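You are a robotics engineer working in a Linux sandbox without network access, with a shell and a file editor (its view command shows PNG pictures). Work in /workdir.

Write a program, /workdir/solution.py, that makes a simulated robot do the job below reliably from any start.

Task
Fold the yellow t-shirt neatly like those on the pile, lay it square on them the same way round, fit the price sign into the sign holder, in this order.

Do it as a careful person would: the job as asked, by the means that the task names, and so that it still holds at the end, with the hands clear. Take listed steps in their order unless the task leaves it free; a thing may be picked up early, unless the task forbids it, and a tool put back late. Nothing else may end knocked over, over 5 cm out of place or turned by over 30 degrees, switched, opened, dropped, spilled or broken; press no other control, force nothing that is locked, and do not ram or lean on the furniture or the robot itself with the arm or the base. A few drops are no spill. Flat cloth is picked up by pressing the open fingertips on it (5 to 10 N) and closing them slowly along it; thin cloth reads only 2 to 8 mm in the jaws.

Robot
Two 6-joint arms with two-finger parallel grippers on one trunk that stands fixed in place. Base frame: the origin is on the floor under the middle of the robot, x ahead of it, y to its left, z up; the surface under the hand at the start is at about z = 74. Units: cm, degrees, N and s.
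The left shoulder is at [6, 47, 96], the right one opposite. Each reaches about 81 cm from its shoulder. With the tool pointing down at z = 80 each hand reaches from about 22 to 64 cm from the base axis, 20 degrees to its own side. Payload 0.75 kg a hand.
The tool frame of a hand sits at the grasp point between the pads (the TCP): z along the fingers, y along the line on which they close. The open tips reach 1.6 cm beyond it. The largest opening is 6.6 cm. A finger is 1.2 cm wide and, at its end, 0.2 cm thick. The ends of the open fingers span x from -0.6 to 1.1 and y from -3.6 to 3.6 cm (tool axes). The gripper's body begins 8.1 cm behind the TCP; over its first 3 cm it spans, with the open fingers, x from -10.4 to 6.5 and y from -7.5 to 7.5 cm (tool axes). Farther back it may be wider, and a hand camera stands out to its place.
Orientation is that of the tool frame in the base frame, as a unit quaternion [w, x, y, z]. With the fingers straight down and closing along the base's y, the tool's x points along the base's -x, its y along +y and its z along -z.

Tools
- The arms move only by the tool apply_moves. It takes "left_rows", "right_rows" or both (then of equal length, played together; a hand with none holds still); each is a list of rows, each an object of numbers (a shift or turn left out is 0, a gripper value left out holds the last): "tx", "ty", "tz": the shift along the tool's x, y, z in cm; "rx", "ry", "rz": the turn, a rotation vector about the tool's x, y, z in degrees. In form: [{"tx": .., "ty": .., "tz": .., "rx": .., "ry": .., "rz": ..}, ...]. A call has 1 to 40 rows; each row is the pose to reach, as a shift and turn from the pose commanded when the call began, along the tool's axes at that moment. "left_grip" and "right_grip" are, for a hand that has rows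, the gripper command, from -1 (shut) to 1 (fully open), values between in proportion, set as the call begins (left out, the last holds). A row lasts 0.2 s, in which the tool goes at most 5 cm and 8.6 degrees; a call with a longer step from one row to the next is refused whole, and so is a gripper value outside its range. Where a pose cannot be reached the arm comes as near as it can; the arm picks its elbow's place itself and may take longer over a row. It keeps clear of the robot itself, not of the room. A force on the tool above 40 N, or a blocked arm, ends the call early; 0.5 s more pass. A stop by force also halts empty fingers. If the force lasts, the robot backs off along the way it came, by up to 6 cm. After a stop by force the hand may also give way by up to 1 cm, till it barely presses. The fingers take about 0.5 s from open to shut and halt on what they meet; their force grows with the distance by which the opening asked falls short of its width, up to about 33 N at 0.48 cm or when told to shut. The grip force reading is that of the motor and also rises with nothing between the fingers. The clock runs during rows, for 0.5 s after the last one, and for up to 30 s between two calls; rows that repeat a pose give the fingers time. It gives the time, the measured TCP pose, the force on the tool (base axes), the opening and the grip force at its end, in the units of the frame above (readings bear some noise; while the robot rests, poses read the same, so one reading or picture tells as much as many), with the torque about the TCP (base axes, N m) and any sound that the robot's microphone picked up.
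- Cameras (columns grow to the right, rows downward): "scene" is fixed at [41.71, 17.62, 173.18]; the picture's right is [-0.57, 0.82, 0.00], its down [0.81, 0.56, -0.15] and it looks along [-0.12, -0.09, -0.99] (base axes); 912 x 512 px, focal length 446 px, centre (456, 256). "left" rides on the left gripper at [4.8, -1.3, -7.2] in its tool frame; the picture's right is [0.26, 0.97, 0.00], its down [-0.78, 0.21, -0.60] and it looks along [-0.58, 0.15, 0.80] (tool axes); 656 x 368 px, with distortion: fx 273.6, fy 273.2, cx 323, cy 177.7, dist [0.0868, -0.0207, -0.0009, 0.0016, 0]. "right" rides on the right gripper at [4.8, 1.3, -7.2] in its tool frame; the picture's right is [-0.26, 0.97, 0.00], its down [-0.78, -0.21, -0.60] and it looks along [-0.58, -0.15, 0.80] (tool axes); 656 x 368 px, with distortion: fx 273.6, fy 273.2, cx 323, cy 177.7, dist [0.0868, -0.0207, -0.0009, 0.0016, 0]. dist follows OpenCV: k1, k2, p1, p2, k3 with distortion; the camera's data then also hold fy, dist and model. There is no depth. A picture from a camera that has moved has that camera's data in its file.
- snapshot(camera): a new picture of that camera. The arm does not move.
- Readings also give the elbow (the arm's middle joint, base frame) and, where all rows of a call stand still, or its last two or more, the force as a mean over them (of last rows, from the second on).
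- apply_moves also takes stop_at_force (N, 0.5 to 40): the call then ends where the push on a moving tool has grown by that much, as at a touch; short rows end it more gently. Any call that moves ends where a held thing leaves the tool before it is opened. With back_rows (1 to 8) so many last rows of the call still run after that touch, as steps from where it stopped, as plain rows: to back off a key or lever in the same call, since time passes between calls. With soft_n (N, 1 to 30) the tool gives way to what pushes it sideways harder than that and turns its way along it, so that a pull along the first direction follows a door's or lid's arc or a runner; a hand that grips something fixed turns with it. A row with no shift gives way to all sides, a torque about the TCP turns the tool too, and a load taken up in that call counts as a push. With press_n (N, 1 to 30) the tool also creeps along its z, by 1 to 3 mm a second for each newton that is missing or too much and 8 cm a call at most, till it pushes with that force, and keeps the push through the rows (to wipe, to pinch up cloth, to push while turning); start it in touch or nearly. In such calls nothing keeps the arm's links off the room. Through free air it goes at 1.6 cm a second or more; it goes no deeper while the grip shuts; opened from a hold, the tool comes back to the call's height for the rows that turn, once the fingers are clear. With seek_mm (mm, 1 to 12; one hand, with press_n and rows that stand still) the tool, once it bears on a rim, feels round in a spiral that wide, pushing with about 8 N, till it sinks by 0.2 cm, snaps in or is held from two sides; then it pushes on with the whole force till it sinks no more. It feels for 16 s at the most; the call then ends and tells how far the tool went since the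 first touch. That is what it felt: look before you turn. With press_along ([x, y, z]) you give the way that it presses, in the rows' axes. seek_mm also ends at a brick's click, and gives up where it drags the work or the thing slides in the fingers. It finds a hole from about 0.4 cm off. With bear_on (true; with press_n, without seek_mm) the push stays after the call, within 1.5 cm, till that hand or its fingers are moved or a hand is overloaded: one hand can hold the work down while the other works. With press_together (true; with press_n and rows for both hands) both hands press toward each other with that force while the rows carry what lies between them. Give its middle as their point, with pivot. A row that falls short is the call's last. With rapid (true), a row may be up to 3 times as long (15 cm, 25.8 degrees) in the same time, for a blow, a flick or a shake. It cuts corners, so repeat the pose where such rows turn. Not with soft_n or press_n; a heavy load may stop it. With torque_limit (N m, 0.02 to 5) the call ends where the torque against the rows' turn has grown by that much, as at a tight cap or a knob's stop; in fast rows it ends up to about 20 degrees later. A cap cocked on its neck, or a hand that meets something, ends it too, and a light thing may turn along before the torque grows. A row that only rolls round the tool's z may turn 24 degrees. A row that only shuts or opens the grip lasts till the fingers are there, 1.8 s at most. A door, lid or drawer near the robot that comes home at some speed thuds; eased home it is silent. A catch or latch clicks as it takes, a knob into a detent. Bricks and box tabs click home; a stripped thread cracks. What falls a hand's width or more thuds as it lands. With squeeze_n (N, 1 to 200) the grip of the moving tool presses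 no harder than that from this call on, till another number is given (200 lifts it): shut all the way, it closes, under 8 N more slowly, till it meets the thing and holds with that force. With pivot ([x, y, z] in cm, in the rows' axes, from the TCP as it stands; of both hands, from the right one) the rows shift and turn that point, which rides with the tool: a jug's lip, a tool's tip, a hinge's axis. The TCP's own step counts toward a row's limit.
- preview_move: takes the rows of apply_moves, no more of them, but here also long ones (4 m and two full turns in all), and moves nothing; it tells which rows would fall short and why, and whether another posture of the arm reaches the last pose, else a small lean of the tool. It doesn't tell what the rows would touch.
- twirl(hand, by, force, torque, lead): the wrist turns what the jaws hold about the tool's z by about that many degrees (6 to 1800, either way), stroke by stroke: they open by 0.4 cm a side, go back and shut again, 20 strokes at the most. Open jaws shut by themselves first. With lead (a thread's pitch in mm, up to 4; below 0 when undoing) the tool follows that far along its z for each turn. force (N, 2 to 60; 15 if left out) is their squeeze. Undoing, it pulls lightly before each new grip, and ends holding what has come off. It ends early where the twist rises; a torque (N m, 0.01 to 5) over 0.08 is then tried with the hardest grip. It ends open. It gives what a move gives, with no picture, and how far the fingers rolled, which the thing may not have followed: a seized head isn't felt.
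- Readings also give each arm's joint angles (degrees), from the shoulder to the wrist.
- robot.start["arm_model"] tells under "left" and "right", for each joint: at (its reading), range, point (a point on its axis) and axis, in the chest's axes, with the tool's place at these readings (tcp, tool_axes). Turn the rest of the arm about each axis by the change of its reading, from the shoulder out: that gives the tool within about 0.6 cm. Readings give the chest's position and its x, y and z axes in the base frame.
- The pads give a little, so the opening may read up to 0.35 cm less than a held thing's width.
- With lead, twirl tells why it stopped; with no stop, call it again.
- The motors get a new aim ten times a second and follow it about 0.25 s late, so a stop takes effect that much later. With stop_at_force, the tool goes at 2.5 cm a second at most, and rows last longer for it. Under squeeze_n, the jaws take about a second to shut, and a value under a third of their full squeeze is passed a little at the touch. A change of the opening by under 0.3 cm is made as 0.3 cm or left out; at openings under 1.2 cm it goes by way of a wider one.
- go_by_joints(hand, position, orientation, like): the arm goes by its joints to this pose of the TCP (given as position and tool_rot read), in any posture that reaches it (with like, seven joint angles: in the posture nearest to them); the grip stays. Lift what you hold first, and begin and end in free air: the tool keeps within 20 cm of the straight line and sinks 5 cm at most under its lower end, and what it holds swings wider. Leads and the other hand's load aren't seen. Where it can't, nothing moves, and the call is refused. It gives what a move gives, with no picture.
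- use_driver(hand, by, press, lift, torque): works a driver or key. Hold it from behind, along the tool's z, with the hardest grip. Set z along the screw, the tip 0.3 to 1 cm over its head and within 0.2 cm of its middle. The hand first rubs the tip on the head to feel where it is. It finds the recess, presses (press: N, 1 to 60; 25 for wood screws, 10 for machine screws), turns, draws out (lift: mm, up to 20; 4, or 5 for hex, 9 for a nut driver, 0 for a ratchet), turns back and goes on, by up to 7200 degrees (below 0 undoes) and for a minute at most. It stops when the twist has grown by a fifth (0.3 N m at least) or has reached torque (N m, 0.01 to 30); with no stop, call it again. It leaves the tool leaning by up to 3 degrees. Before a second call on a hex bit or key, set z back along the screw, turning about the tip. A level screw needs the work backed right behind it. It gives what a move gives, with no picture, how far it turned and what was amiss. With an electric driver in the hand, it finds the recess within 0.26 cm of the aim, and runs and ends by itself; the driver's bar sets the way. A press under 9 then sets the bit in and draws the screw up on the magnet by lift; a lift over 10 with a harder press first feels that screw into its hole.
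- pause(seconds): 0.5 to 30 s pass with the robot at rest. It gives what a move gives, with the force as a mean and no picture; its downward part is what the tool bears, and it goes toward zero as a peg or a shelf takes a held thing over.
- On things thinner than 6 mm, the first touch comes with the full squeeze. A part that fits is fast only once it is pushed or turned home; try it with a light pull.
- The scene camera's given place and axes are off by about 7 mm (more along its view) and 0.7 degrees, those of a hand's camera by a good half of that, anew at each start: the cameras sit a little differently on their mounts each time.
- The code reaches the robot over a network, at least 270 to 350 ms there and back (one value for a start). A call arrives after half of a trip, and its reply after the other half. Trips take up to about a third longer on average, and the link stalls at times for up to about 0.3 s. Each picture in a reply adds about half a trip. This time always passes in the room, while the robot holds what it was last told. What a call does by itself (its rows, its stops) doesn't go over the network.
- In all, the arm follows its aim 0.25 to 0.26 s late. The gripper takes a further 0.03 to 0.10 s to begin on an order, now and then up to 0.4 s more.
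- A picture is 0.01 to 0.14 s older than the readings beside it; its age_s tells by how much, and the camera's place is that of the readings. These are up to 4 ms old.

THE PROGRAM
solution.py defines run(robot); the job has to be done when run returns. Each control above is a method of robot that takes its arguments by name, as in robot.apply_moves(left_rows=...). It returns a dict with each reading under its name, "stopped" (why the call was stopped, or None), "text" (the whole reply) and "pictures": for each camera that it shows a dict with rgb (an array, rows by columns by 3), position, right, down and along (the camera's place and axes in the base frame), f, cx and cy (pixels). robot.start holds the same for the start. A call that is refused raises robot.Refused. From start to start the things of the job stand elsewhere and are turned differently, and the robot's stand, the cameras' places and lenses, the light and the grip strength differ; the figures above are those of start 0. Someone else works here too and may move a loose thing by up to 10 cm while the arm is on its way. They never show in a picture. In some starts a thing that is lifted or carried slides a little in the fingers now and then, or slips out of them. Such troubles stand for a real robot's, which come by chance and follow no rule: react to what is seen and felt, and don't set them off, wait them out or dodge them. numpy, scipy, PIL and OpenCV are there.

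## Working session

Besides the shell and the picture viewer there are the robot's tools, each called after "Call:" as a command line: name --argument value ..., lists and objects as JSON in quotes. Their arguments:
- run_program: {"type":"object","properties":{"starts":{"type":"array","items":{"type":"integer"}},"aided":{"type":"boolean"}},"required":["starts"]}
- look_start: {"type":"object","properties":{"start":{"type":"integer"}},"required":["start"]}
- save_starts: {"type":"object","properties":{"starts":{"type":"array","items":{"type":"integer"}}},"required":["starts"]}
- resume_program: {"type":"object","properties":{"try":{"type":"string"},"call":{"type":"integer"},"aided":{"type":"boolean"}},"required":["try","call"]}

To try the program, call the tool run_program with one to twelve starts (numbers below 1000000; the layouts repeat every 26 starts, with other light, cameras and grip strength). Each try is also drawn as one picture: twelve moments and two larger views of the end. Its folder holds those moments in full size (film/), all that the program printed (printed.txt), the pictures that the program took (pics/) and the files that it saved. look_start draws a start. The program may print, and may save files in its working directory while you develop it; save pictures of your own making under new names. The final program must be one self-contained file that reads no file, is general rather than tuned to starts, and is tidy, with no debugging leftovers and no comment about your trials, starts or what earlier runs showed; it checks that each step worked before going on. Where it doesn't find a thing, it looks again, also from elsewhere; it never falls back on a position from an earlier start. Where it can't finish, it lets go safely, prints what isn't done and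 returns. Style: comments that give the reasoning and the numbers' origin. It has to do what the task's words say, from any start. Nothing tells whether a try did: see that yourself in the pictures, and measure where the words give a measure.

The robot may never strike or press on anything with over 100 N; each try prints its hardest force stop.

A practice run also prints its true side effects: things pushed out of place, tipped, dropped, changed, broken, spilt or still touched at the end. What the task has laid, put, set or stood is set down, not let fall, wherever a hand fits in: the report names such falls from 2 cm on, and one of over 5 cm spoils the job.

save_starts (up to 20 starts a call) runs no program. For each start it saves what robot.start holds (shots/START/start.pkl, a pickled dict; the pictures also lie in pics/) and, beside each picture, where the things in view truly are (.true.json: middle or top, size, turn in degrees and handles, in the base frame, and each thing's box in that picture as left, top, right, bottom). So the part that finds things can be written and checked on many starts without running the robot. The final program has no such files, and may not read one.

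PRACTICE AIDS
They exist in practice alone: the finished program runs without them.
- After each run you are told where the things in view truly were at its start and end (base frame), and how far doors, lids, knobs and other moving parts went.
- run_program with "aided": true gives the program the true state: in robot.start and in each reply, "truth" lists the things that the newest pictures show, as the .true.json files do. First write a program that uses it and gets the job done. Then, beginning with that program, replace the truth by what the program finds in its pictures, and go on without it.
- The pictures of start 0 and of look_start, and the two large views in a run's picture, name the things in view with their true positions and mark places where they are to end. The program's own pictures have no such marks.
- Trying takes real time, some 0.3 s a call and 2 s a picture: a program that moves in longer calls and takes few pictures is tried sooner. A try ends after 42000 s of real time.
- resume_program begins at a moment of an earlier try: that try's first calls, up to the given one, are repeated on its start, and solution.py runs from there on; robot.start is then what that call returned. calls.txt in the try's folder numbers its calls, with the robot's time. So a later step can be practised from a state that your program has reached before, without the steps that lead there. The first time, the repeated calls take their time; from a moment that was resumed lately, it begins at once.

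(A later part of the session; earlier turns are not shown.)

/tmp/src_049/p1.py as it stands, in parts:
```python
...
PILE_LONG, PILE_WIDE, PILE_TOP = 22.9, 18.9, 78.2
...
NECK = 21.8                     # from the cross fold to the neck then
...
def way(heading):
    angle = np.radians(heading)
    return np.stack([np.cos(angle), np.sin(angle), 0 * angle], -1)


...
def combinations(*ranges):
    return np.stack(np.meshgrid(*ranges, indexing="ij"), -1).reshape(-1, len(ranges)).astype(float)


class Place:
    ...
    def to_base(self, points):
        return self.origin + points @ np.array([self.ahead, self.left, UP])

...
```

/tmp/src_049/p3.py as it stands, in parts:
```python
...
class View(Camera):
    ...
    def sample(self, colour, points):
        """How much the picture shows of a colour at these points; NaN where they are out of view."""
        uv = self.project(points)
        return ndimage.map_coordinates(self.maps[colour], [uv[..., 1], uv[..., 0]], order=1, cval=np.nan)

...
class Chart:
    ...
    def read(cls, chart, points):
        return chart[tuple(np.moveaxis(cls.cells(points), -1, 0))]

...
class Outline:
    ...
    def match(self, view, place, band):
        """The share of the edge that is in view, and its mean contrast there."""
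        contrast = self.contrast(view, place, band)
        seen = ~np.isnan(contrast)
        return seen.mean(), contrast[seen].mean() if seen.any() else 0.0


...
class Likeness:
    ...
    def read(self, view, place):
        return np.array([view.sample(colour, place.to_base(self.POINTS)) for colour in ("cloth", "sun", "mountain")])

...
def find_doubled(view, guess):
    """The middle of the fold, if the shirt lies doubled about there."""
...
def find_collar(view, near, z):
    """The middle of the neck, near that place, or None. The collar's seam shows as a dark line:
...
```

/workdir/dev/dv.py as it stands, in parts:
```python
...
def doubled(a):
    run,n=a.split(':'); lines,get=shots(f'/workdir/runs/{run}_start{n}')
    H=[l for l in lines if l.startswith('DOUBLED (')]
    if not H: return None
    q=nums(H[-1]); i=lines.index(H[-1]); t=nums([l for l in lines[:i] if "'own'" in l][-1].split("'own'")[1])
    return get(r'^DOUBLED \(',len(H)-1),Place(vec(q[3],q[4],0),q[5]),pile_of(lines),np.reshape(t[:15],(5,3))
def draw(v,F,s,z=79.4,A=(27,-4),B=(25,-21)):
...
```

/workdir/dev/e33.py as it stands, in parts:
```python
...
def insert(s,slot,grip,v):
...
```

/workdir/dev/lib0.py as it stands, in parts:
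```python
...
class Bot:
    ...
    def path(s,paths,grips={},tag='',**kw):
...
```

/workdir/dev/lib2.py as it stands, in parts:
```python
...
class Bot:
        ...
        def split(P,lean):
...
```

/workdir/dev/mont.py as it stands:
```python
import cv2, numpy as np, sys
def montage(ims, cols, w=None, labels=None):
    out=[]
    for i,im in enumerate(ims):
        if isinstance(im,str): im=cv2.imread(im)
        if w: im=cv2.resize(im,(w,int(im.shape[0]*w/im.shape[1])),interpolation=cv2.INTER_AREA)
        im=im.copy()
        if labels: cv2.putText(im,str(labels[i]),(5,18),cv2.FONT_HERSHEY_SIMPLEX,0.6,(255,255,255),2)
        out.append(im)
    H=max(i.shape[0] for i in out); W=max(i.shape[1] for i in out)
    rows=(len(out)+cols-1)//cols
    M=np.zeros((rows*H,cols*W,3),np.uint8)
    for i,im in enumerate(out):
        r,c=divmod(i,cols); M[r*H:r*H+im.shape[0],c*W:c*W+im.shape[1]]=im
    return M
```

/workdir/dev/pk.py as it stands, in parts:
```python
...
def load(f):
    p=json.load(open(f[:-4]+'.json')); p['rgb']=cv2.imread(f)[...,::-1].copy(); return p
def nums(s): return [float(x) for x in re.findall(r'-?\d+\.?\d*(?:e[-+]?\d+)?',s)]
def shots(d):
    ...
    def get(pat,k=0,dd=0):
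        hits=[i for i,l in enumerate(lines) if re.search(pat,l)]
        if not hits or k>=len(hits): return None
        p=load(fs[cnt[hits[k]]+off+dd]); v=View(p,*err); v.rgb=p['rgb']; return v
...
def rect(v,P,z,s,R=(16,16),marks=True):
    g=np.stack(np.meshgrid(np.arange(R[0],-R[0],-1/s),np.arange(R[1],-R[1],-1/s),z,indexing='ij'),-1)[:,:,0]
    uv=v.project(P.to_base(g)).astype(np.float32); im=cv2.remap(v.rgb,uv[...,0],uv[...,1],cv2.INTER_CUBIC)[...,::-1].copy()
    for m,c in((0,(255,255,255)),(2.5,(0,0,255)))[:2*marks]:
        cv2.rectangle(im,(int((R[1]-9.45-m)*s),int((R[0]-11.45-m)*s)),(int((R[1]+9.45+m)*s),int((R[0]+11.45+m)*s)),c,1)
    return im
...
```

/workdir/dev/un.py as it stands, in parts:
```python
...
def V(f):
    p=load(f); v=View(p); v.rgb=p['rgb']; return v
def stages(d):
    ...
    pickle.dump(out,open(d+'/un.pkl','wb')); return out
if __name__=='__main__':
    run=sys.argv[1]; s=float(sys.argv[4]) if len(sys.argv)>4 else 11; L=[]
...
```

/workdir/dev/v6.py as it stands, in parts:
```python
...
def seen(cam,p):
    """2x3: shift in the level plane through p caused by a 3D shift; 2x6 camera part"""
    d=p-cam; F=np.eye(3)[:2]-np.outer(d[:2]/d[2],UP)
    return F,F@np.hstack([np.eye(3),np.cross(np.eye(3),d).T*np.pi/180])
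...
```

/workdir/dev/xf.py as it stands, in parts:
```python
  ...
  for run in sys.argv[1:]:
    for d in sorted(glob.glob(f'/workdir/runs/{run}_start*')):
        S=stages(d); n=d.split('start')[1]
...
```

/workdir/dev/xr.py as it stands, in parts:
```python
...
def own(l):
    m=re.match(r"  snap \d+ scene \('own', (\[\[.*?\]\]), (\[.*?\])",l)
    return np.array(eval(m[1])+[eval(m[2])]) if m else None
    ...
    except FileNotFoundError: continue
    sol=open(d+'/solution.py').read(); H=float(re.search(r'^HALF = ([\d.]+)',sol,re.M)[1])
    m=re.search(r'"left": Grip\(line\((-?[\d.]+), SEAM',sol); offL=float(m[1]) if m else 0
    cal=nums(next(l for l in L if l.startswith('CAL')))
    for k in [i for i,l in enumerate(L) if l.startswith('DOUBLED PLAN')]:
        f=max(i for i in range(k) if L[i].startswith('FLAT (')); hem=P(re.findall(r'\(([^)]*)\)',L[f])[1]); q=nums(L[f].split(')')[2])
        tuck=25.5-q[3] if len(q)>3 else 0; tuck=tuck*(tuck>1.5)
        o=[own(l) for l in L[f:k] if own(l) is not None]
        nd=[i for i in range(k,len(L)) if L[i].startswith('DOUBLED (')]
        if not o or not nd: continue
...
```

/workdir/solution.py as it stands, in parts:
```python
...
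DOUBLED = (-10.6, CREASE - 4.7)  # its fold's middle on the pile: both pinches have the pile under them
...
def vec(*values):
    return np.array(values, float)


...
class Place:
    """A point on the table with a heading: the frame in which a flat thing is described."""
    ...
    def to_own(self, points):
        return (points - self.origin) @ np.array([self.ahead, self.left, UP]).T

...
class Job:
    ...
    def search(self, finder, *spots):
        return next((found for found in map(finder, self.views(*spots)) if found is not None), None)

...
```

View /workdir/view/b.jpg

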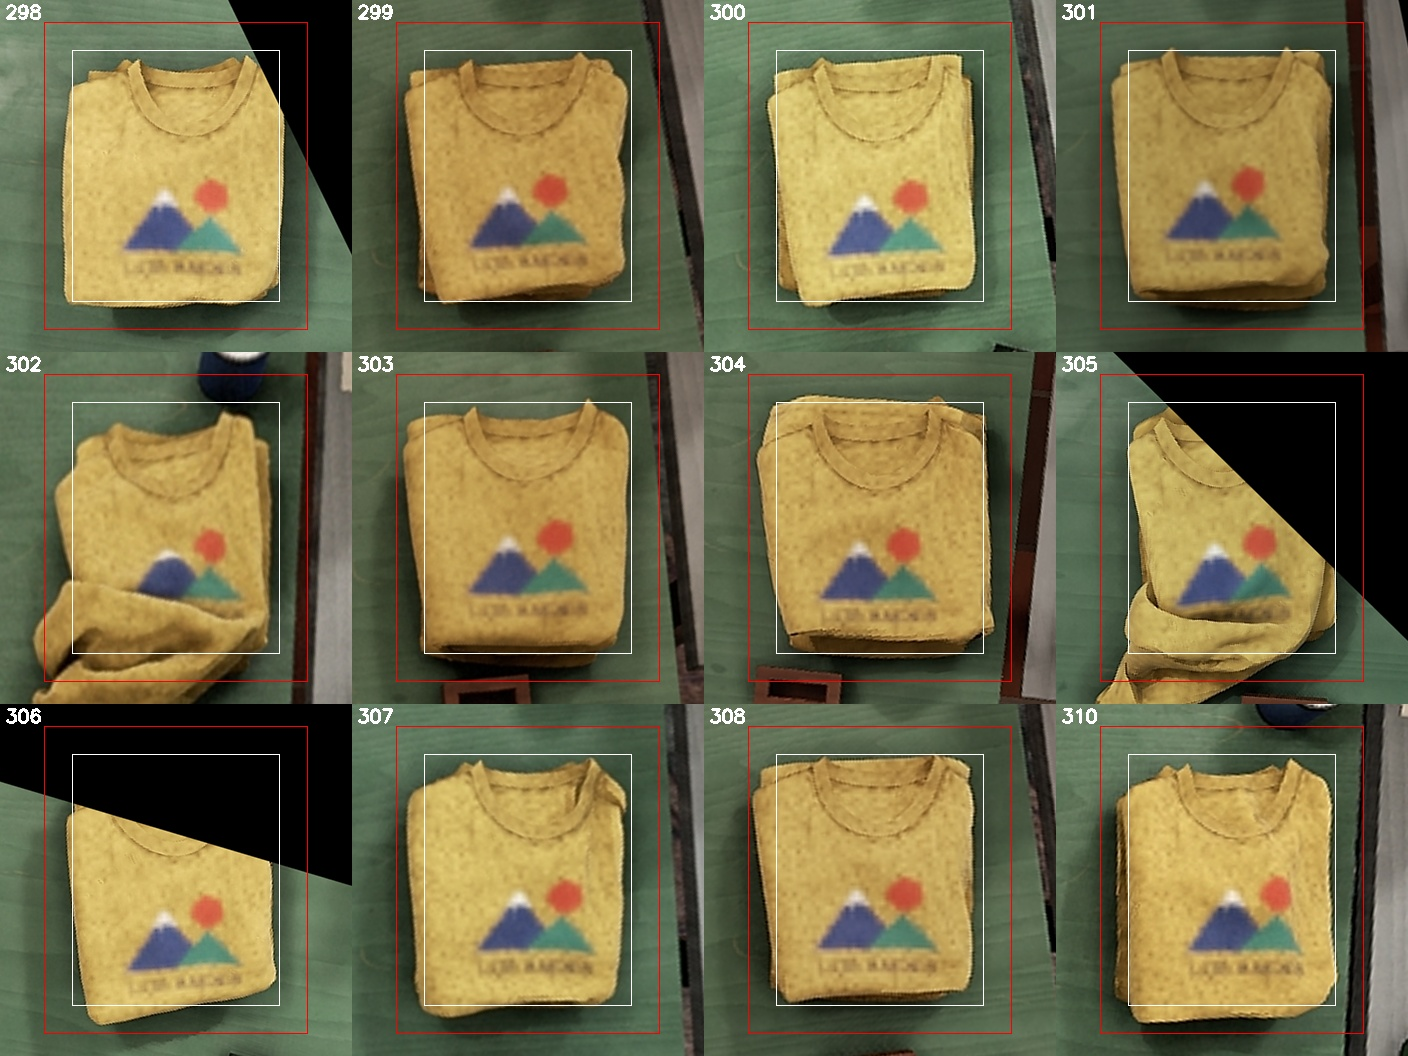

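View /workdir/view/a.jpg

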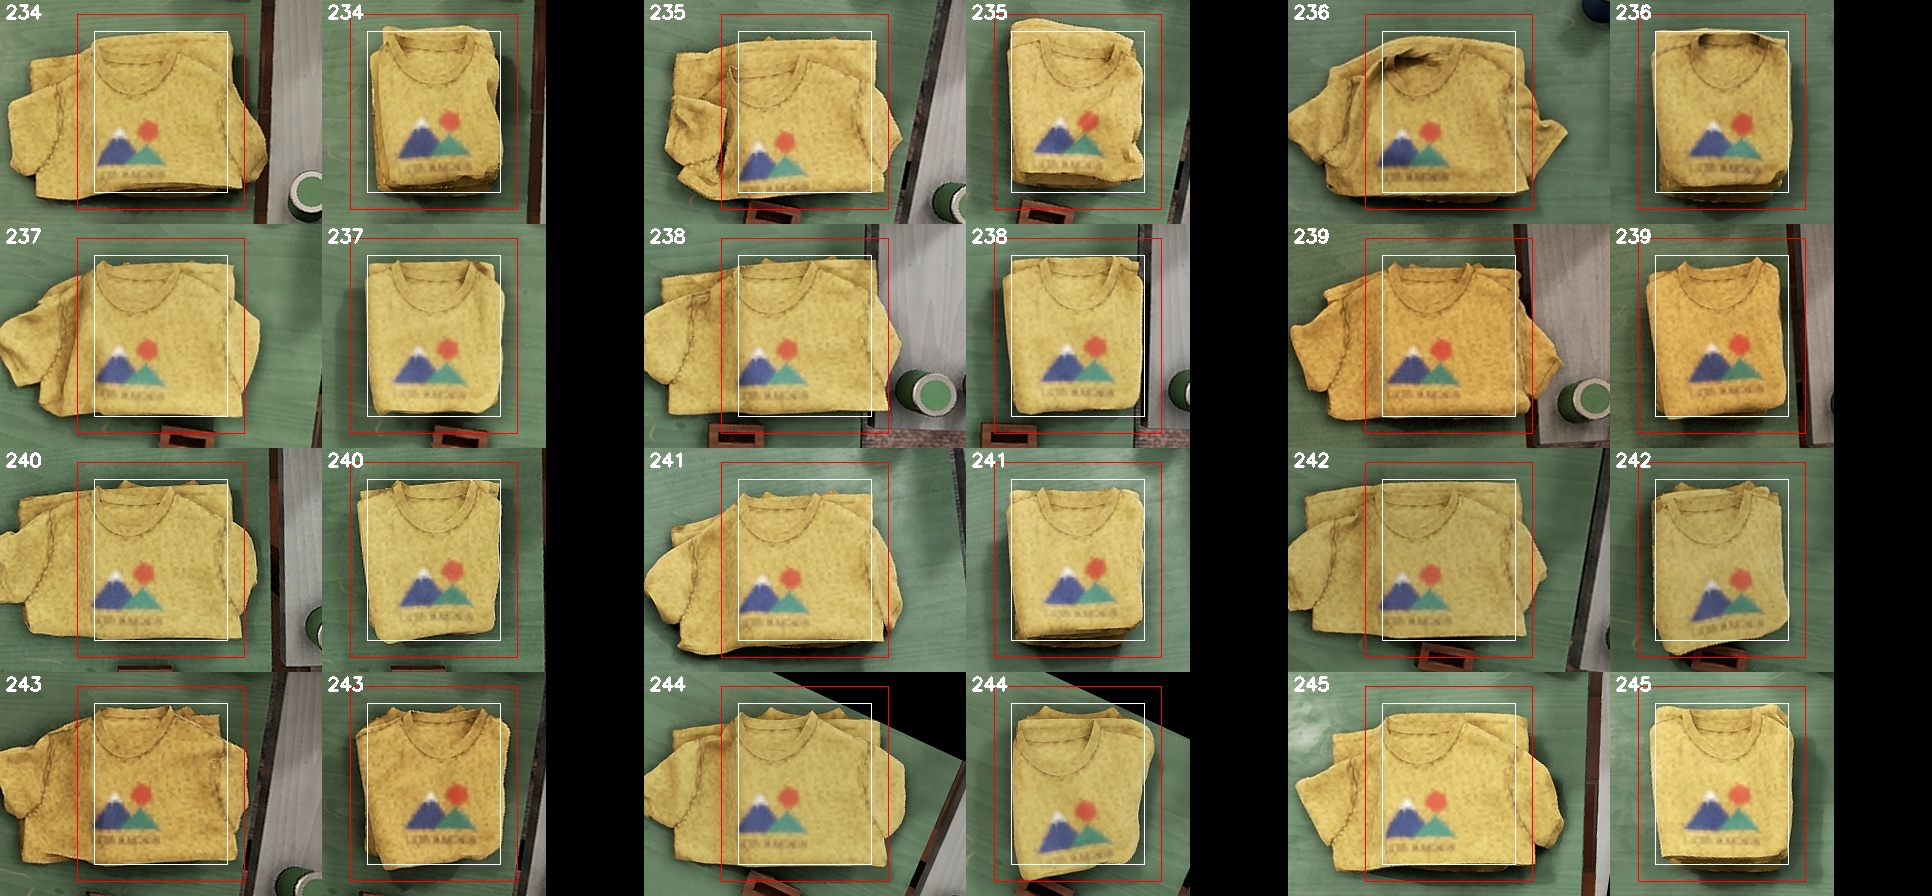

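```bash
cd /workdir; cat > dev/ce.py <<'EOF'
"""camera error at the holder, sign, pile after calibration (DEV logs)"""
import sys,pickle; sys.path.insert(0,'/workdir/dev')
from pk import *
np.set_printoptions(precision=2,suppress=True,linewidth=240,sign=' ',floatmode='fixed')
R=np.load('/tmp/xr.npy'); out=[]
for run in sys.argv[1:]:
  for d in sorted(glob.glob(f'runs/{run}_start*')):
    try: L=open(d+'/log.txt').read().split('\n'); S=pickle.load(open(d+'/snaps.pkl','rb'))
    except FileNotFoundError: continue
    i=next(i for i,l in enumerate(L) if l.startswith('SURVEY')); q=nums(L[i]); n=max(int(l.split()[1]) for l in L[:i] if re.match(r'  snap \d+ scene',l))
    T=[s for s in S if s['n']==n][0]['truth']
    g=lambda k:np.array(T[k][0]['centre'][:2]) if k in T and 'centre' in T[k][0] else np.full(2,np.nan)
    e=[np.array(q[0:2])-g('sign holder'),np.array(q[3:5])-g('price sign'),np.array(q[6:8])-np.mean([t['centre'][:2] for t in T.get('folded yellow t-shirt',[{'centre':[np.nan]*2}])],0)]
    r=R[(R[:,0]==int(run))&(R[:,1]==int(d.split('start')[1]))]
    if not len(r): continue
    r=r[0]; a=way(r[2])[:2]
    cal=nums(next(l for l in L if l.startswith('CAL')))
    print(run,d.split('start')[1].ljust(3),*e,'along %5.2f'%(-e[0]@a),'v',r[5:7],'neck %.1f'%r[22],np.array(cal[1:7]))
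    out.append([*e[0],*e[1],*e[2],-e[0]@a,*r[5:7],r[22]])
out=np.array(out); print(np.nanmean(out,0),np.nanstd(out,0))
EOF
python3 dev/ce.py 040 043 046 048
```

```text
040 108 [ nan  nan] [ 0.40  0.40] [ nan  nan] along   nan v [ 0.57  1.25] neck 19.9 [ 0.42  0.34 -0.27  0.06 -0.13 -0.04]
040 110 [ nan  nan] [ 0.10  0.20] [ nan  nan] along   nan v [ 1.78  1.13] neck 19.6 [ 0.11  0.22  0.00 -0.18  0.44 -0.02]
040 112 [ nan  nan] [ 0.00 -0.40] [ nan  nan] along   nan v [ 0.79  0.53] neck 20.8 [ 0.06 -0.02 -0.90 -0.30  0.14 -0.13]
040 113 [ nan  nan] [ 0.40 -0.10] [ nan  nan] along   nan v [ 0.39  0.79] neck 21.1 [ 0.18 -0.14 -0.38  0.14 -0.20 -0.54]
040 117 [ nan  nan] [ 0.20  0.30] [ nan  nan] along   nan v [ 0.71  0.71] neck 20.3 [-0.35 -0.29 -0.27 -0.34  0.52  0.04]
040 118 [ nan  nan] [ 0.20 -0.70] [ nan  nan] along   nan v [ 0.16 -0.43] neck 19.9 [-0.34 -0.92 -1.47 -0.49 -0.20  0.32]
040 119 [ nan  nan] [ 0.10  0.30] [ nan  nan] along   nan v [ 0.36  0.48] neck 20.9 [ 0.10  0.04 -0.92 -0.11 -0.31 -0.04]
040 122 [ nan  nan] [ 0.10  0.50] [ nan  nan] along   nan v [-0.43  2.43] neck 19.9 [ 0.63  0.83 -0.88  0.69 -0.73  0.29]
040 123 [ nan  nan] [-0.50  0.20] [ nan  nan] along   nan v [ 0.89  0.68] neck 20.3 [-0.06  0.02 -0.13 -0.18  0.40  0.41]
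040 124 [ nan  nan] [ 0.10  0.20] [ nan  nan] along   nan v [ 1.01  0.27] neck 20.7 [ 0.28  0.22  0.63 -0.24 -0.02  0.04]
040 126 [ nan  nan] [ 0.60  0.20] [ nan  nan] along   nan v [ 0.40  0.65] neck 20.4 [ 0.24 -0.28  0.41 -0.38 -0.18 -0.10]
040 135 [ nan  nan] [ 0.80  0.80] [ nan  nan] along   nan v [ 0.20  0.27] neck 20.2 [-0.06 -0.42 -0.44 -0.08 -0.20  0.14]
043 157 [ nan  nan] [ 0.20  1.20] [ nan  nan] along   nan v [-0.56  0.64] neck 18.3 [ 0.67 -0.48 -0.46 -1.09 -0.49 -1.37]
043 158 [ nan  nan] [ 0.00  0.10] [ nan  nan] along   nan v [ 1.33  1.47] neck 20.7 [ 0.03  0.08 -1.03 -0.35  0.20 -0.16]
043 160 [ nan  nan] [ 0.20  0.80] [ nan  nan] along   nan v [ 0.83  0.94] neck 20.3 [-0.27  0.15 -0.69 -0.33  0.19  0.73]
043 161 [ nan  nan] [ 0.70  0.10] [ nan  nan] along   nan v [ 0.26  0.31] neck 20.3 [ 0.22 -0.60  0.30 -0.75  0.31 -0.46]
043 169 [ nan  nan] [ 0.20  0.20] [ nan  nan] along   nan v [ 6.99  1.16] neck 20.5 [-0.17  0.03  0.38 -0.26  0.34  0.14]
043 172 [ nan  nan] [ 0.50 -0.10] [ nan  nan] along   nan v [ 0.91  0.39] neck 20.5 [-0.08  0.08 -0.15  0.15  0.33 -0.08]
043 173 [ nan  nan] [ 0.50 -0.10] [ nan  nan] along   nan v [ 0.22 -0.23] neck 20.4 [ 0.25 -0.39 -0.10 -0.34 -0.53 -0.38]
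043 174 [ nan  nan] [ 0.20  0.10] [ nan  nan] along   nan v [-0.83 -0.54] neck 20.5 [ 0.05  0.33 -1.29 -0.04 -0.42 -0.23]
043 175 [ nan  nan] [-0.30  0.20] [ nan  nan] along   nan v [ 1.35  1.67] neck 21.9 [ 0.20  0.04 -0.22 -0.23  0.58 -0.02]
043 180 [ nan  nan] [ 0.10  0.60] [ nan  nan] along   nan v [ 0.17  1.03] neck 20.8 [ 0.05  0.76 -0.26  0.73  0.52  0.14]
043 181 [ nan  nan] [ 0.60  0.30] [ nan  nan] along   nan v [ 0.24  0.03] neck 20.1 [-0.31  0.19 -0.48  0.54  0.04  0.83]
043 199 [ nan  nan] [ 0.60  0.30] [ nan  nan] along   nan v [ 0.08  0.26] neck 20.0 [ 0.07  0.15 -0.83  0.27 -0.54  0.27]
046 210 [ nan  nan] [-0.10 -0.10] [ nan  nan] along   nan v [ 1.01  1.36] neck 21.5 [ 0.24 -0.20  0.42 -0.63  0.08  0.38]
046 212 [ nan  nan] [ 0.60  2.00] [ nan  nan] along   nan v [ 0.37  1.11] neck 19.2 [ 0.56  0.07 -3.02 -0.28 -0.53 -0.34]
046 213 [ nan  nan] [ 0.60  0.00] [ nan  nan] along   nan v [ 0.45  0.58] neck 21.2 [ 0.01 -0.40 -0.46  0.14 -0.05 -0.23]
046 216 [ nan  nan] [ 0.30  0.00] [ nan  nan] along   nan v [-0.30 -0.18] neck 19.8 [-0.13 -0.04 -0.46 -0.41  0.21  0.02]
046 217 [ nan  nan] [ 1.00  0.50] [ nan  nan] along   nan v [ 0.61  0.62] neck 20.2 [ 0.45  0.07  0.37  0.34 -0.60  0.20]
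046 221 [ nan  nan] [ 0.40 -0.20] [ nan  nan] along   nan v [ 0.48 -0.28] neck 19.4 [ 0.48  0.09 -1.88 -0.23  0.01  0.94]
046 224 [ nan  nan] [-0.40  0.20] [ nan  nan] along   nan v [ 1.20  1.27] neck 21.5 [ 0.25 -0.25 -0.05 -0.17  0.23  0.28]
046 225 [ nan  nan] [ 0.40 -0.30] [ nan  nan] along   nan v [ 0.35  0.08] neck 20.2 [-0.22  0.71  0.04  1.03 -0.09  0.03]
046 226 [ nan  nan] [ 0.40 -0.50] [ nan  nan] along   nan v [ 4.80  1.52] neck 19.9 [ 0.12  0.48 -0.07  0.10 -0.18 -0.27]
046 231 [ nan  nan] [ 0.40 -0.40] [ nan  nan] along   nan v [ 0.09  0.27] neck 19.9 [ 0.04  0.06 -0.25 -0.58 -0.15 -0.53]
046 233 [ nan  nan] [ 0.60  0.00] [ nan  nan] along   nan v [-0.37 -0.06] neck 19.9 [ 0.16 -0.21  0.07 -0.49 -0.66 -0.30]
048 246 [ nan  nan] [ 0.20  0.70] [ nan  nan] along   nan v [ 0.32  0.23] neck 13.7 [-0.15  0.24 -0.44  0.52  0.10  0.11]
048 249 [ nan  nan] [-0.10  0.20] [ nan  nan] along   nan v [ 0.25  0.19] neck 20.3 [ 0.24 -0.07 -1.19 -0.24  0.09  0.06]
048 250 [ nan  nan] [-0.30  0.30] [ nan  nan] along   nan v [ 1.18  1.13] neck 7.3 [ 0.18  0.08  0.73 -0.35 -0.04  0.44]
048 251 [ nan  nan] [ 0.40  0.20] [ nan  nan] along   nan v [ 0.36  0.10] neck 19.9 [ 0.07  0.39 -1.49  0.30 -0.44 -0.18]
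048 253 [ nan  nan] [-0.40 -0.10] [ nan  nan] along   nan v [ 0.76  1.35] neck 21.2 [ 0.73  0.06 -0.30  0.39  0.01 -0.13]
048 256 [ nan  nan] [ 0.60 -0.20] [ nan  nan] along   nan v [ 0.68  0.63] neck 20.6 [-0.29 -0.21 -0.53 -0.56  0.07 -0.10]
048 259 [ nan  nan] [ 1.00  0.30] [ nan  nan] along   nan v [-0.09 -0.26] neck 19.5 [-0.43 -0.20  0.61 -0.11 -0.09  0.46]
048 261 [ nan  nan] [ 1.40 -0.20] [ nan  nan] along   nan v [-0.14 -0.31] neck 19.3 [-0.03  0.28 -0.80 -0.08 -0.16 -0.09]
048 270 [ nan  nan] [ 0.00  0.30] [ nan  nan] along   nan v [ 1.31  0.79] neck 20.1 [ 0.32 -0.09  0.41  0.10  0.47 -0.11]
048 287 [ nan  nan] [ 0.50  0.40] [ nan  nan] along   nan v [-0.01  0.28] neck 19.0 [ 0.21  0.13 -1.87 -0.84 -0.77 -0.40]
[   nan    nan   0.30   0.19    nan    nan    nan   0.69   0.58  19.82] [  nan   nan  0.38  0.45   nan   nan   nan  1.26  0.63  2.22]/workdir/dev/ce.py:20: RuntimeWarning: Mean of empty slice
  out=np.array(out); print(np.nanmean(out,0),np.nanstd(out,0))
numpy/lib/_nanfunctions_impl.py:2015: RuntimeWarning: Degrees of freedom <= 0 for slice.
  var = nanvar(a, axis=axis, dtype=dtype, out=out, ddof=ddof,
```

```bash
cd /workdir; cat > dev/dset.py <<'EOF'
"""dataset of doubled pictures: (name, view, pile, planned fold, truth or None)"""
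import sys; sys.path.insert(0,'/workdir/dev')
from un import *
def PL(t): t=t.replace('h','').split(); return Place(vec(*map(float,t[:2])),float(t[2]))
def own(l):
    m=re.match(r"  snap \d+ scene \('own', (\[\[.*?\]\]), (\[.*?\])",l)
    return np.array(eval(m[1])+[eval(m[2])]) if m else None
def dataset(runs):
  for run in runs:
    for d in sorted(glob.glob(f'/workdir/runs/{run}_start*')):
        n=d.split('start')[1]
        if os.path.exists(d+'/log.txt'):
            L,get=shots(d)
            plans=[i for i,l in enumerate(L) if l.startswith('DOUBLED PLAN')]; seen=[i for i,l in enumerate(L) if l.startswith('DOUBLED (')]
            for c,k in enumerate(plans):
                j=[i for i in seen if i>k]
                if not j: continue
                F,P=[PL(t) for t in re.findall(r'\(([^)]*)\)',L[k])[:2]]
                t=[own(l) for l in L[k:j[0]] if own(l) is not None]
                yield n+'bcd'[c-1]*(c>0),get(r'^DOUBLED \(',seen.index(j[0])),P,F,(t[0] if t else None)
        else:
            S=stages(d)
            if 'doubled' not in S: continue
            P=Place(*S['pile']); sol=open(d+'/solution.py').read(); a=float(re.search(r'^DOUBLED = \((-[\d.]+)',sol,re.M)[1])
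            yield n,V(S['doubled']),P,Place(P(a,3.4),P.heading),None
if __name__=='__main__':
    L=[]; s=16
    for n,v,P,F,t in dataset(sys.argv[1].split()):
        if len(sys.argv)>2 and n not in sys.argv[2].split(): continue
        C=Place(F(11,-8),F.heading); im=rect(v,C,79,s,(14.5,10),False)
        im=cv2.convertScaleAbs(im,alpha=1.5,beta=-70)
        if t is not None:
            for p in t[[1,4]]:
                ray=p-v.position; q=C.to_own(v.position+ray*(79-v.position[2])/ray[2]); cv2.circle(im,(int((10-q[1])*s),int((14.5-q[0])*s)),4,(255,0,0),-1)
        L.append((im,n))
    cv2.imwrite('/workdir/view/a.jpg',montage([a for a,_ in L],6,None,[b for _,b in L]))
EOF
python3 dev/dset.py "046 047 049" "210 212 213 216 217 221 224 225 226 231 233 239 243 244 302 303 310 304"
```

```text
(no output)
```

View /workdir/view/a.jpg

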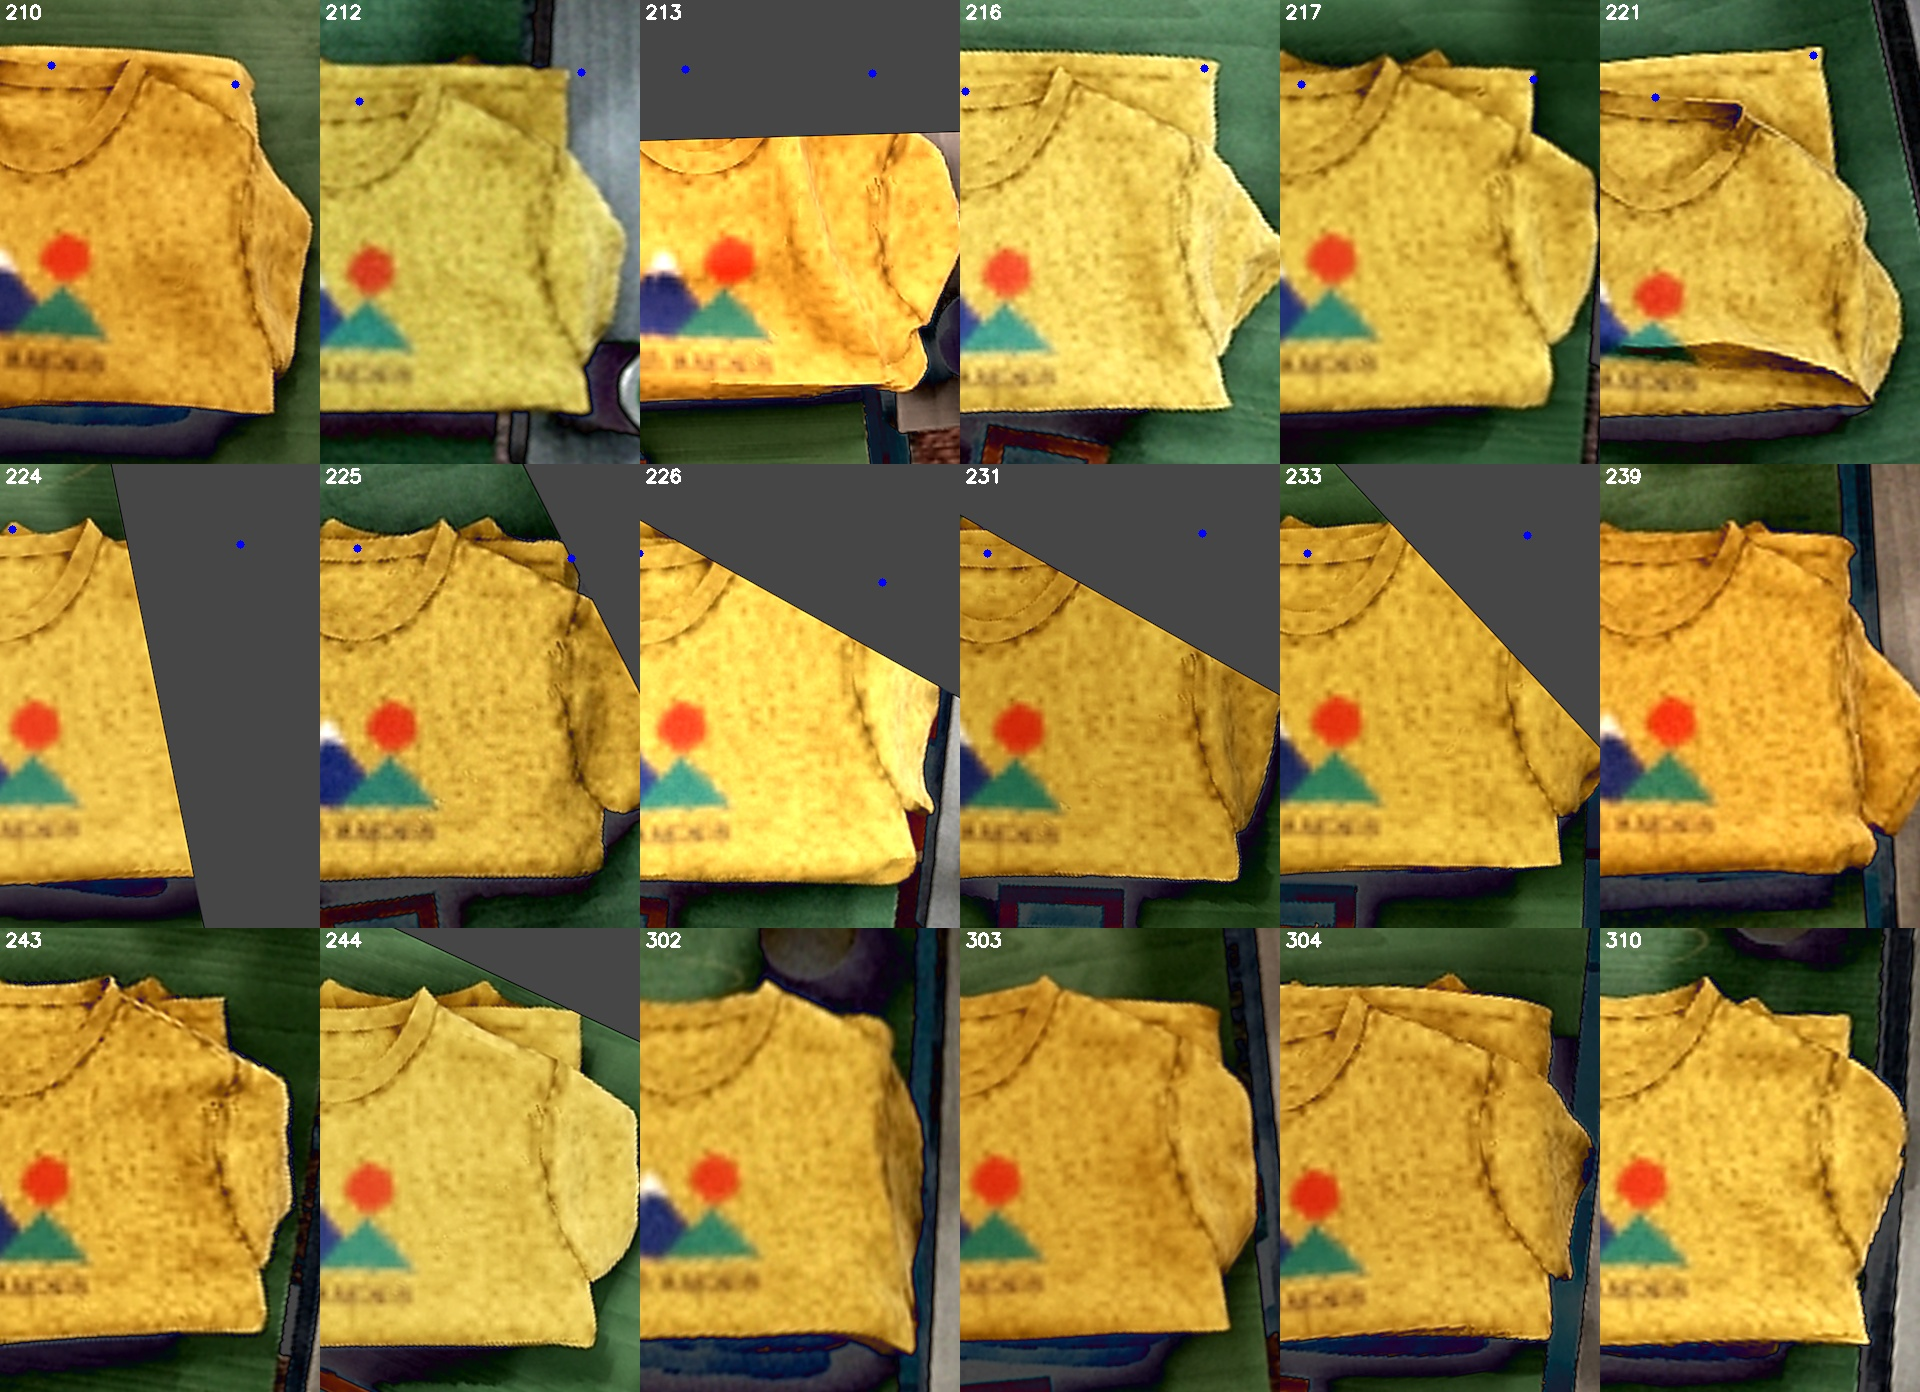

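```bash
cd /workdir; cat > dev/de.py <<'EOF'
import sys; sys.path.insert(0,'/workdir/dev')
from dset import *
def edge(v,fold,lats,z,lo,hi,sign,light):
    s=np.arange(lo-0.5,hi+0.5,0.1); pts=fold.to_base(combinations(s,lats,[z]))
    m=v.sample('cloth',pts)*(np.exp(v.sample('light',pts)) if light else 1); m=m.reshape(len(s),-1)
    if np.isnan(m).any(0).mean()>0.6: return np.nan,0
    m=m[:,~np.isnan(m).any(0)].mean(1); g=sign*(m[6:]-m[:-6])/m.max(); k=g.argmax(); return s[k+3],g[k]
rows=[]
for n,v,P,F,t in dataset('046 047 048 049'.split()):
    fold=find_doubled(v,F)
    if fold is None: print(n,'none'); continue
    neck=find_collar(v,Place(fold(NECK),fold.heading),PILE_TOP+1.4); nk=fold.to_own(neck.origin) if neck else np.full(3,np.nan)
    fe,g=edge(v,fold,np.arange(-12,-4,0.5),PILE_TOP+0.7,-3.5,2.2,1,1)
    he,g2=edge(v,fold,np.arange(-12,-10,0.25),PILE_TOP+0.3,17,27,-1,0)
    o=F.to_own(fold.origin); tt=fold.to_own(t) if t is not None else np.full((5,3),np.nan)
    print(n.ljust(4),'off %5.1f %5.1f %4.0f'%(o[0],o[1],fold.heading-F.heading),'collar %5.1f %4.1f'%(nk[0]-NECK,nk[1]),'edge %5.1f (%.2f)'%(fe,g),'hem %5.1f (%.2f)'%(he-NECK,g2),'true hemR %5.1f neck %5.1f'%(tt[1,0]-NECK,tt[4,0]-NECK))
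    rows.append([o[0],o[1],fold.heading-F.heading,nk[0]-NECK,fe,he-NECK,tt[1,0]-tt[4,0]])
np.save('/tmp/de.npy',rows); R=np.array(rows)
def reg(y,**X):
    A=np.column_stack([np.ones(len(y)),*X.values()]); ok=~np.isnan(A).any(1)&~np.isnan(y); A=A[ok];y=y[ok]; c=np.linalg.lstsq(A,y,rcond=None)[0]; r=y-A@c
    print(ok.sum(),'sd %.2f res %.2f'%(y.std(),r.std()),dict(zip(['1',*X],c.round(2).tolist())))
for y in (R[:,5],R[:,5]-R[:,3],R[:,6]):
    reg(y,off=R[:,0]); reg(y,edge=R[:,4]); reg(y,off=R[:,0],edge=R[:,4],h=R[:,2])
EOF
python3 dev/de.py
```

```text
210  off  -0.2   0.9   -3 collar  -0.4 -0.2 edge   0.9 (0.69) hem   1.1 (0.88) true hemR   0.6 neck  -0.1
212  off  -0.8   1.9   -3 collar  -0.6  0.0 edge   0.9 (0.63) hem   1.1 (0.98) true hemR   0.8 neck  -1.7
213  off  -0.4  -0.5   -3 collar  -0.0  0.2 edge   2.3 (0.61) hem   nan (0.00) true hemR   0.2 neck  -0.3
216  off  -1.0   1.6    1 collar  -0.6  0.0 edge   0.8 (0.82) hem   1.1 (0.98) true hemR   0.4 neck  -1.0
217  off  -0.4   1.2   -0 collar   0.0  0.0 edge   0.5 (0.65) hem   0.1 (0.98) true hemR  -0.9 neck  -1.2
221  off  -2.3   2.0   -6 collar  -0.4 -1.0 edge   2.3 (0.98) hem   4.5 (0.66) true hemR   4.1 neck   0.1
224  off  -0.7   2.0    1 collar  -0.0 -0.4 edge   0.3 (0.52) hem   nan (0.00) true hemR  -1.2 neck   0.4
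225  off  -0.6   0.2   -2 collar  -0.2  0.2 edge   0.5 (0.72) hem   nan (0.00) true hemR  -0.9 neck  -1.0
226  off  -0.8   1.6    1 collar  -0.2  0.2 edge   0.1 (0.70) hem   nan (0.00) true hemR  -2.9 neck  -1.1
227  off  -0.6   1.2   -1 collar   0.0 -0.4 edge   1.4 (0.51) hem   1.0 (0.88) true hemR   0.8 neck  -0.8
231  off  -0.8   1.0   -1 collar  -0.0 -0.4 edge   0.7 (0.86) hem   nan (0.00) true hemR   0.5 neck  -1.1
233  off  -0.2   1.0   -1 collar  -0.2 -0.0 edge   0.7 (0.70) hem   nan (0.00) true hemR   0.0 neck  -1.6
234  off  -0.6   1.5   -1 collar  -0.8 -0.4 edge   2.0 (0.47) hem   2.1 (0.80) true hemR   nan neck   nan
235  off  -2.8   0.8    2 collar  -0.4  1.4 edge   2.2 (0.87) hem   2.3 (0.71) true hemR   nan neck   nan
236  off  -1.0   1.9   -1 collar  -0.4  0.0 edge   1.0 (0.63) hem   1.3 (0.84) true hemR   nan neck   nan
237  off  -0.1   1.3   -2 collar  -0.4 -0.4 edge   0.2 (0.79) hem   0.2 (0.75) true hemR   nan neck   nan
238  off  -0.1   1.2    2 collar  -0.6 -0.4 edge   0.3 (0.72) hem   0.4 (0.80) true hemR   nan neck   nan
239  off  -0.3   0.3   -2 collar  -0.2 -0.0 edge   0.6 (0.48) hem   0.3 (0.96) true hemR   nan neck   nan
240  off  -0.5   1.7   -1 collar  -0.0  0.0 edge   0.6 (0.81) hem   0.8 (0.91) true hemR   nan neck   nan
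241  off  -0.5   1.1    0 collar  -0.8 -0.4 edge   0.4 (0.40) hem   0.0 (0.97) true hemR   nan neck   nan
242  off  -0.3   1.3    1 collar  -0.4 -0.4 edge   0.4 (0.78) hem   0.6 (0.72) true hemR   nan neck   nan
243  off  -0.3   1.3    2 collar   0.2 -0.8 edge   0.1 (0.71) hem  -0.5 (0.64) true hemR   nan neck   nan
244  off  -0.1   1.3    1 collar  -0.4 -0.4 edge  -0.6 (0.84) hem   nan (0.00) true hemR   nan neck   nan
245  off  -0.6   1.0    1 collar  -0.4 -0.4 edge   0.4 (0.71) hem   0.3 (0.91) true hemR   nan neck   nan
246  off  -0.5  -1.0   -1 collar   nan  nan edge   0.6 (0.46) hem   0.8 (0.83) true hemR  -1.2 neck  -7.4
247 none
249  off  -1.2   1.7   -3 collar   0.0  0.6 edge   1.5 (0.73) hem   1.5 (0.90) true hemR   1.9 neck  -0.2
250  off  -2.6  -0.4   -6 collar   nan  nan edge   2.2 (0.73) hem   2.4 (0.86) true hemR   2.6 neck -12.0
251  off  -0.8   1.4    0 collar  -0.2  0.0 edge   0.4 (0.58) hem   0.2 (0.81) true hemR  -0.6 neck  -1.1
251b off  -0.5   0.8   -1 collar  -0.2  0.6 edge   0.4 (0.52) hem  -0.2 (0.96) true hemR  -0.7 neck  -1.1
253  off  -0.4   1.9   -0 collar   0.0 -0.4 edge  -0.1 (0.76) hem  -0.3 (0.47) true hemR  -0.7 neck  -0.2
253b off   0.2   1.8   -2 collar   0.0 -0.4 edge  -0.5 (0.81) hem  -0.8 (0.71) true hemR  -1.0 neck  -0.4
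256  off   0.1   1.5   -1 collar  -0.2  0.2 edge  -0.1 (0.74) hem   nan (0.00) true hemR  -1.5 neck  -1.3
256b off  -0.2   1.0   -2 collar  -0.0 -0.2 edge  -0.1 (0.72) hem   nan (0.00) true hemR  -1.7 neck  -1.5
259  off  -0.3  -0.7   -1 collar  -0.2 -0.0 edge   0.6 (0.48) hem   0.2 (0.92) true hemR  -1.0 neck  -2.0
259b off  -0.9  -0.9    1 collar  -0.2  0.8 edge   0.5 (0.50) hem   0.4 (0.94) true hemR  -1.1 neck  -1.8
261  off  -0.9   0.9   -0 collar  -0.2  0.6 edge   1.2 (0.67) hem   1.5 (0.69) true hemR  -0.2 neck  -1.6
261b off  -0.5   0.3   -1 collar  -0.0  0.2 edge   0.8 (0.64) hem   0.7 (0.83) true hemR  -1.1 neck  -1.9
268  off  -0.6  -0.4    2 collar   nan  nan edge  -0.1 (0.66) hem  -0.2 (0.42) true hemR  -1.6 neck  -6.2
270  off  -1.2   0.8   -0 collar  -0.0 -0.2 edge   0.5 (0.67) hem   0.3 (0.91) true hemR  -0.1 neck  -0.9
270b off  -0.8   0.8   -2 collar   0.0 -0.0 edge   0.6 (0.64) hem   0.4 (1.00) true hemR   0.3 neck  -0.9
287  off  -1.5  -0.3   -0 collar  -0.4 -0.4 edge   0.9 (0.66) hem   1.5 (0.68) true hemR   0.7 neck  -1.3
287b off  -1.4   1.8    0 collar  -0.8  0.8 edge   1.2 (0.58) hem   1.9 (0.92) true hemR   0.3 neck  -1.9
298  off  -0.4   1.9   -2 collar  -0.2  0.2 edge   0.1 (0.59) hem   nan (0.00) true hemR   nan neck   nan
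299  off  -0.7   1.4   -1 collar  -0.2 -0.2 edge   1.3 (0.64) hem   0.7 (0.80) true hemR   nan neck   nan
300  off   0.3   1.0   -0 collar  -0.6 -0.6 edge   0.5 (0.51) hem  -0.1 (0.69) true hemR   nan neck   nan
301  off  -0.6   1.7   -1 collar  -0.2  0.0 edge   1.2 (0.48) hem   1.1 (0.99) true hemR   nan neck   nan
302  off  -0.4  -0.0   -1 collar  -0.0  0.2 edge   0.8 (0.56) hem  -0.5 (0.95) true hemR   nan neck   nan
303  off  -0.3   1.9    2 collar  -0.2  0.0 edge   0.1 (0.58) hem  -0.6 (0.98) true hemR   nan neck   nan
304  off  -1.0   2.4   -1 collar  -0.4  0.6 edge   1.3 (0.47) hem   1.9 (0.64) true hemR   nan neck   nan
305  off   0.7   2.6   -1 collar   0.0  0.4 edge  -1.2 (0.72) hem   nan (0.00) true hemR   nan neck   nan
306  off  -0.5   0.1   -1 collar  -0.4 -0.4 edge   0.8 (0.66) hem   nan (0.00) true hemR   nan neck   nan
307  off  -0.2   1.7   -2 collar  -0.2 -0.2 edge   0.6 (0.37) hem   0.2 (0.97) true hemR   nan neck   nan
308  off  -0.6   1.8   -2 collar  -0.0 -0.2 edge   0.9 (0.65) hem   0.7 (0.66) true hemR   nan neck   nan
310  off  -0.3   2.1   -1 collar  -0.2  0.0 edge   0.2 (0.48) hem  -0.8 (0.89) true hemR   nan neck   nan
42 sd 1.01 res 0.64 {'1': -0.17, 'off': -1.23}
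42 sd 1.01 res 0.46 {'1': -0.42, 'edge': 1.44}
42 sd 1.01 res 0.43 {'1': -0.45, 'off': -0.4, 'edge': 1.07, 'h': -0.05}
39 sd 1.12 res 0.78 {'1': 0.01, 'off': -1.39}
39 sd 1.12 res 0.59 {'1': -0.3, 'edge': 1.63}
39 sd 1.12 res 0.56 {'1': -0.36, 'off': -0.47, 'edge': 1.24, 'h': -0.06}
30 sd 2.91 res 2.20 {'1': -0.86, 'off': -3.23}
30 sd 2.91 res 2.48 {'1': -0.05, 'edge': 2.24}
30 sd 2.91 res 2.05 {'1': -0.94, 'off': -2.81, 'edge': -0.32, 'h': -0.53}
```

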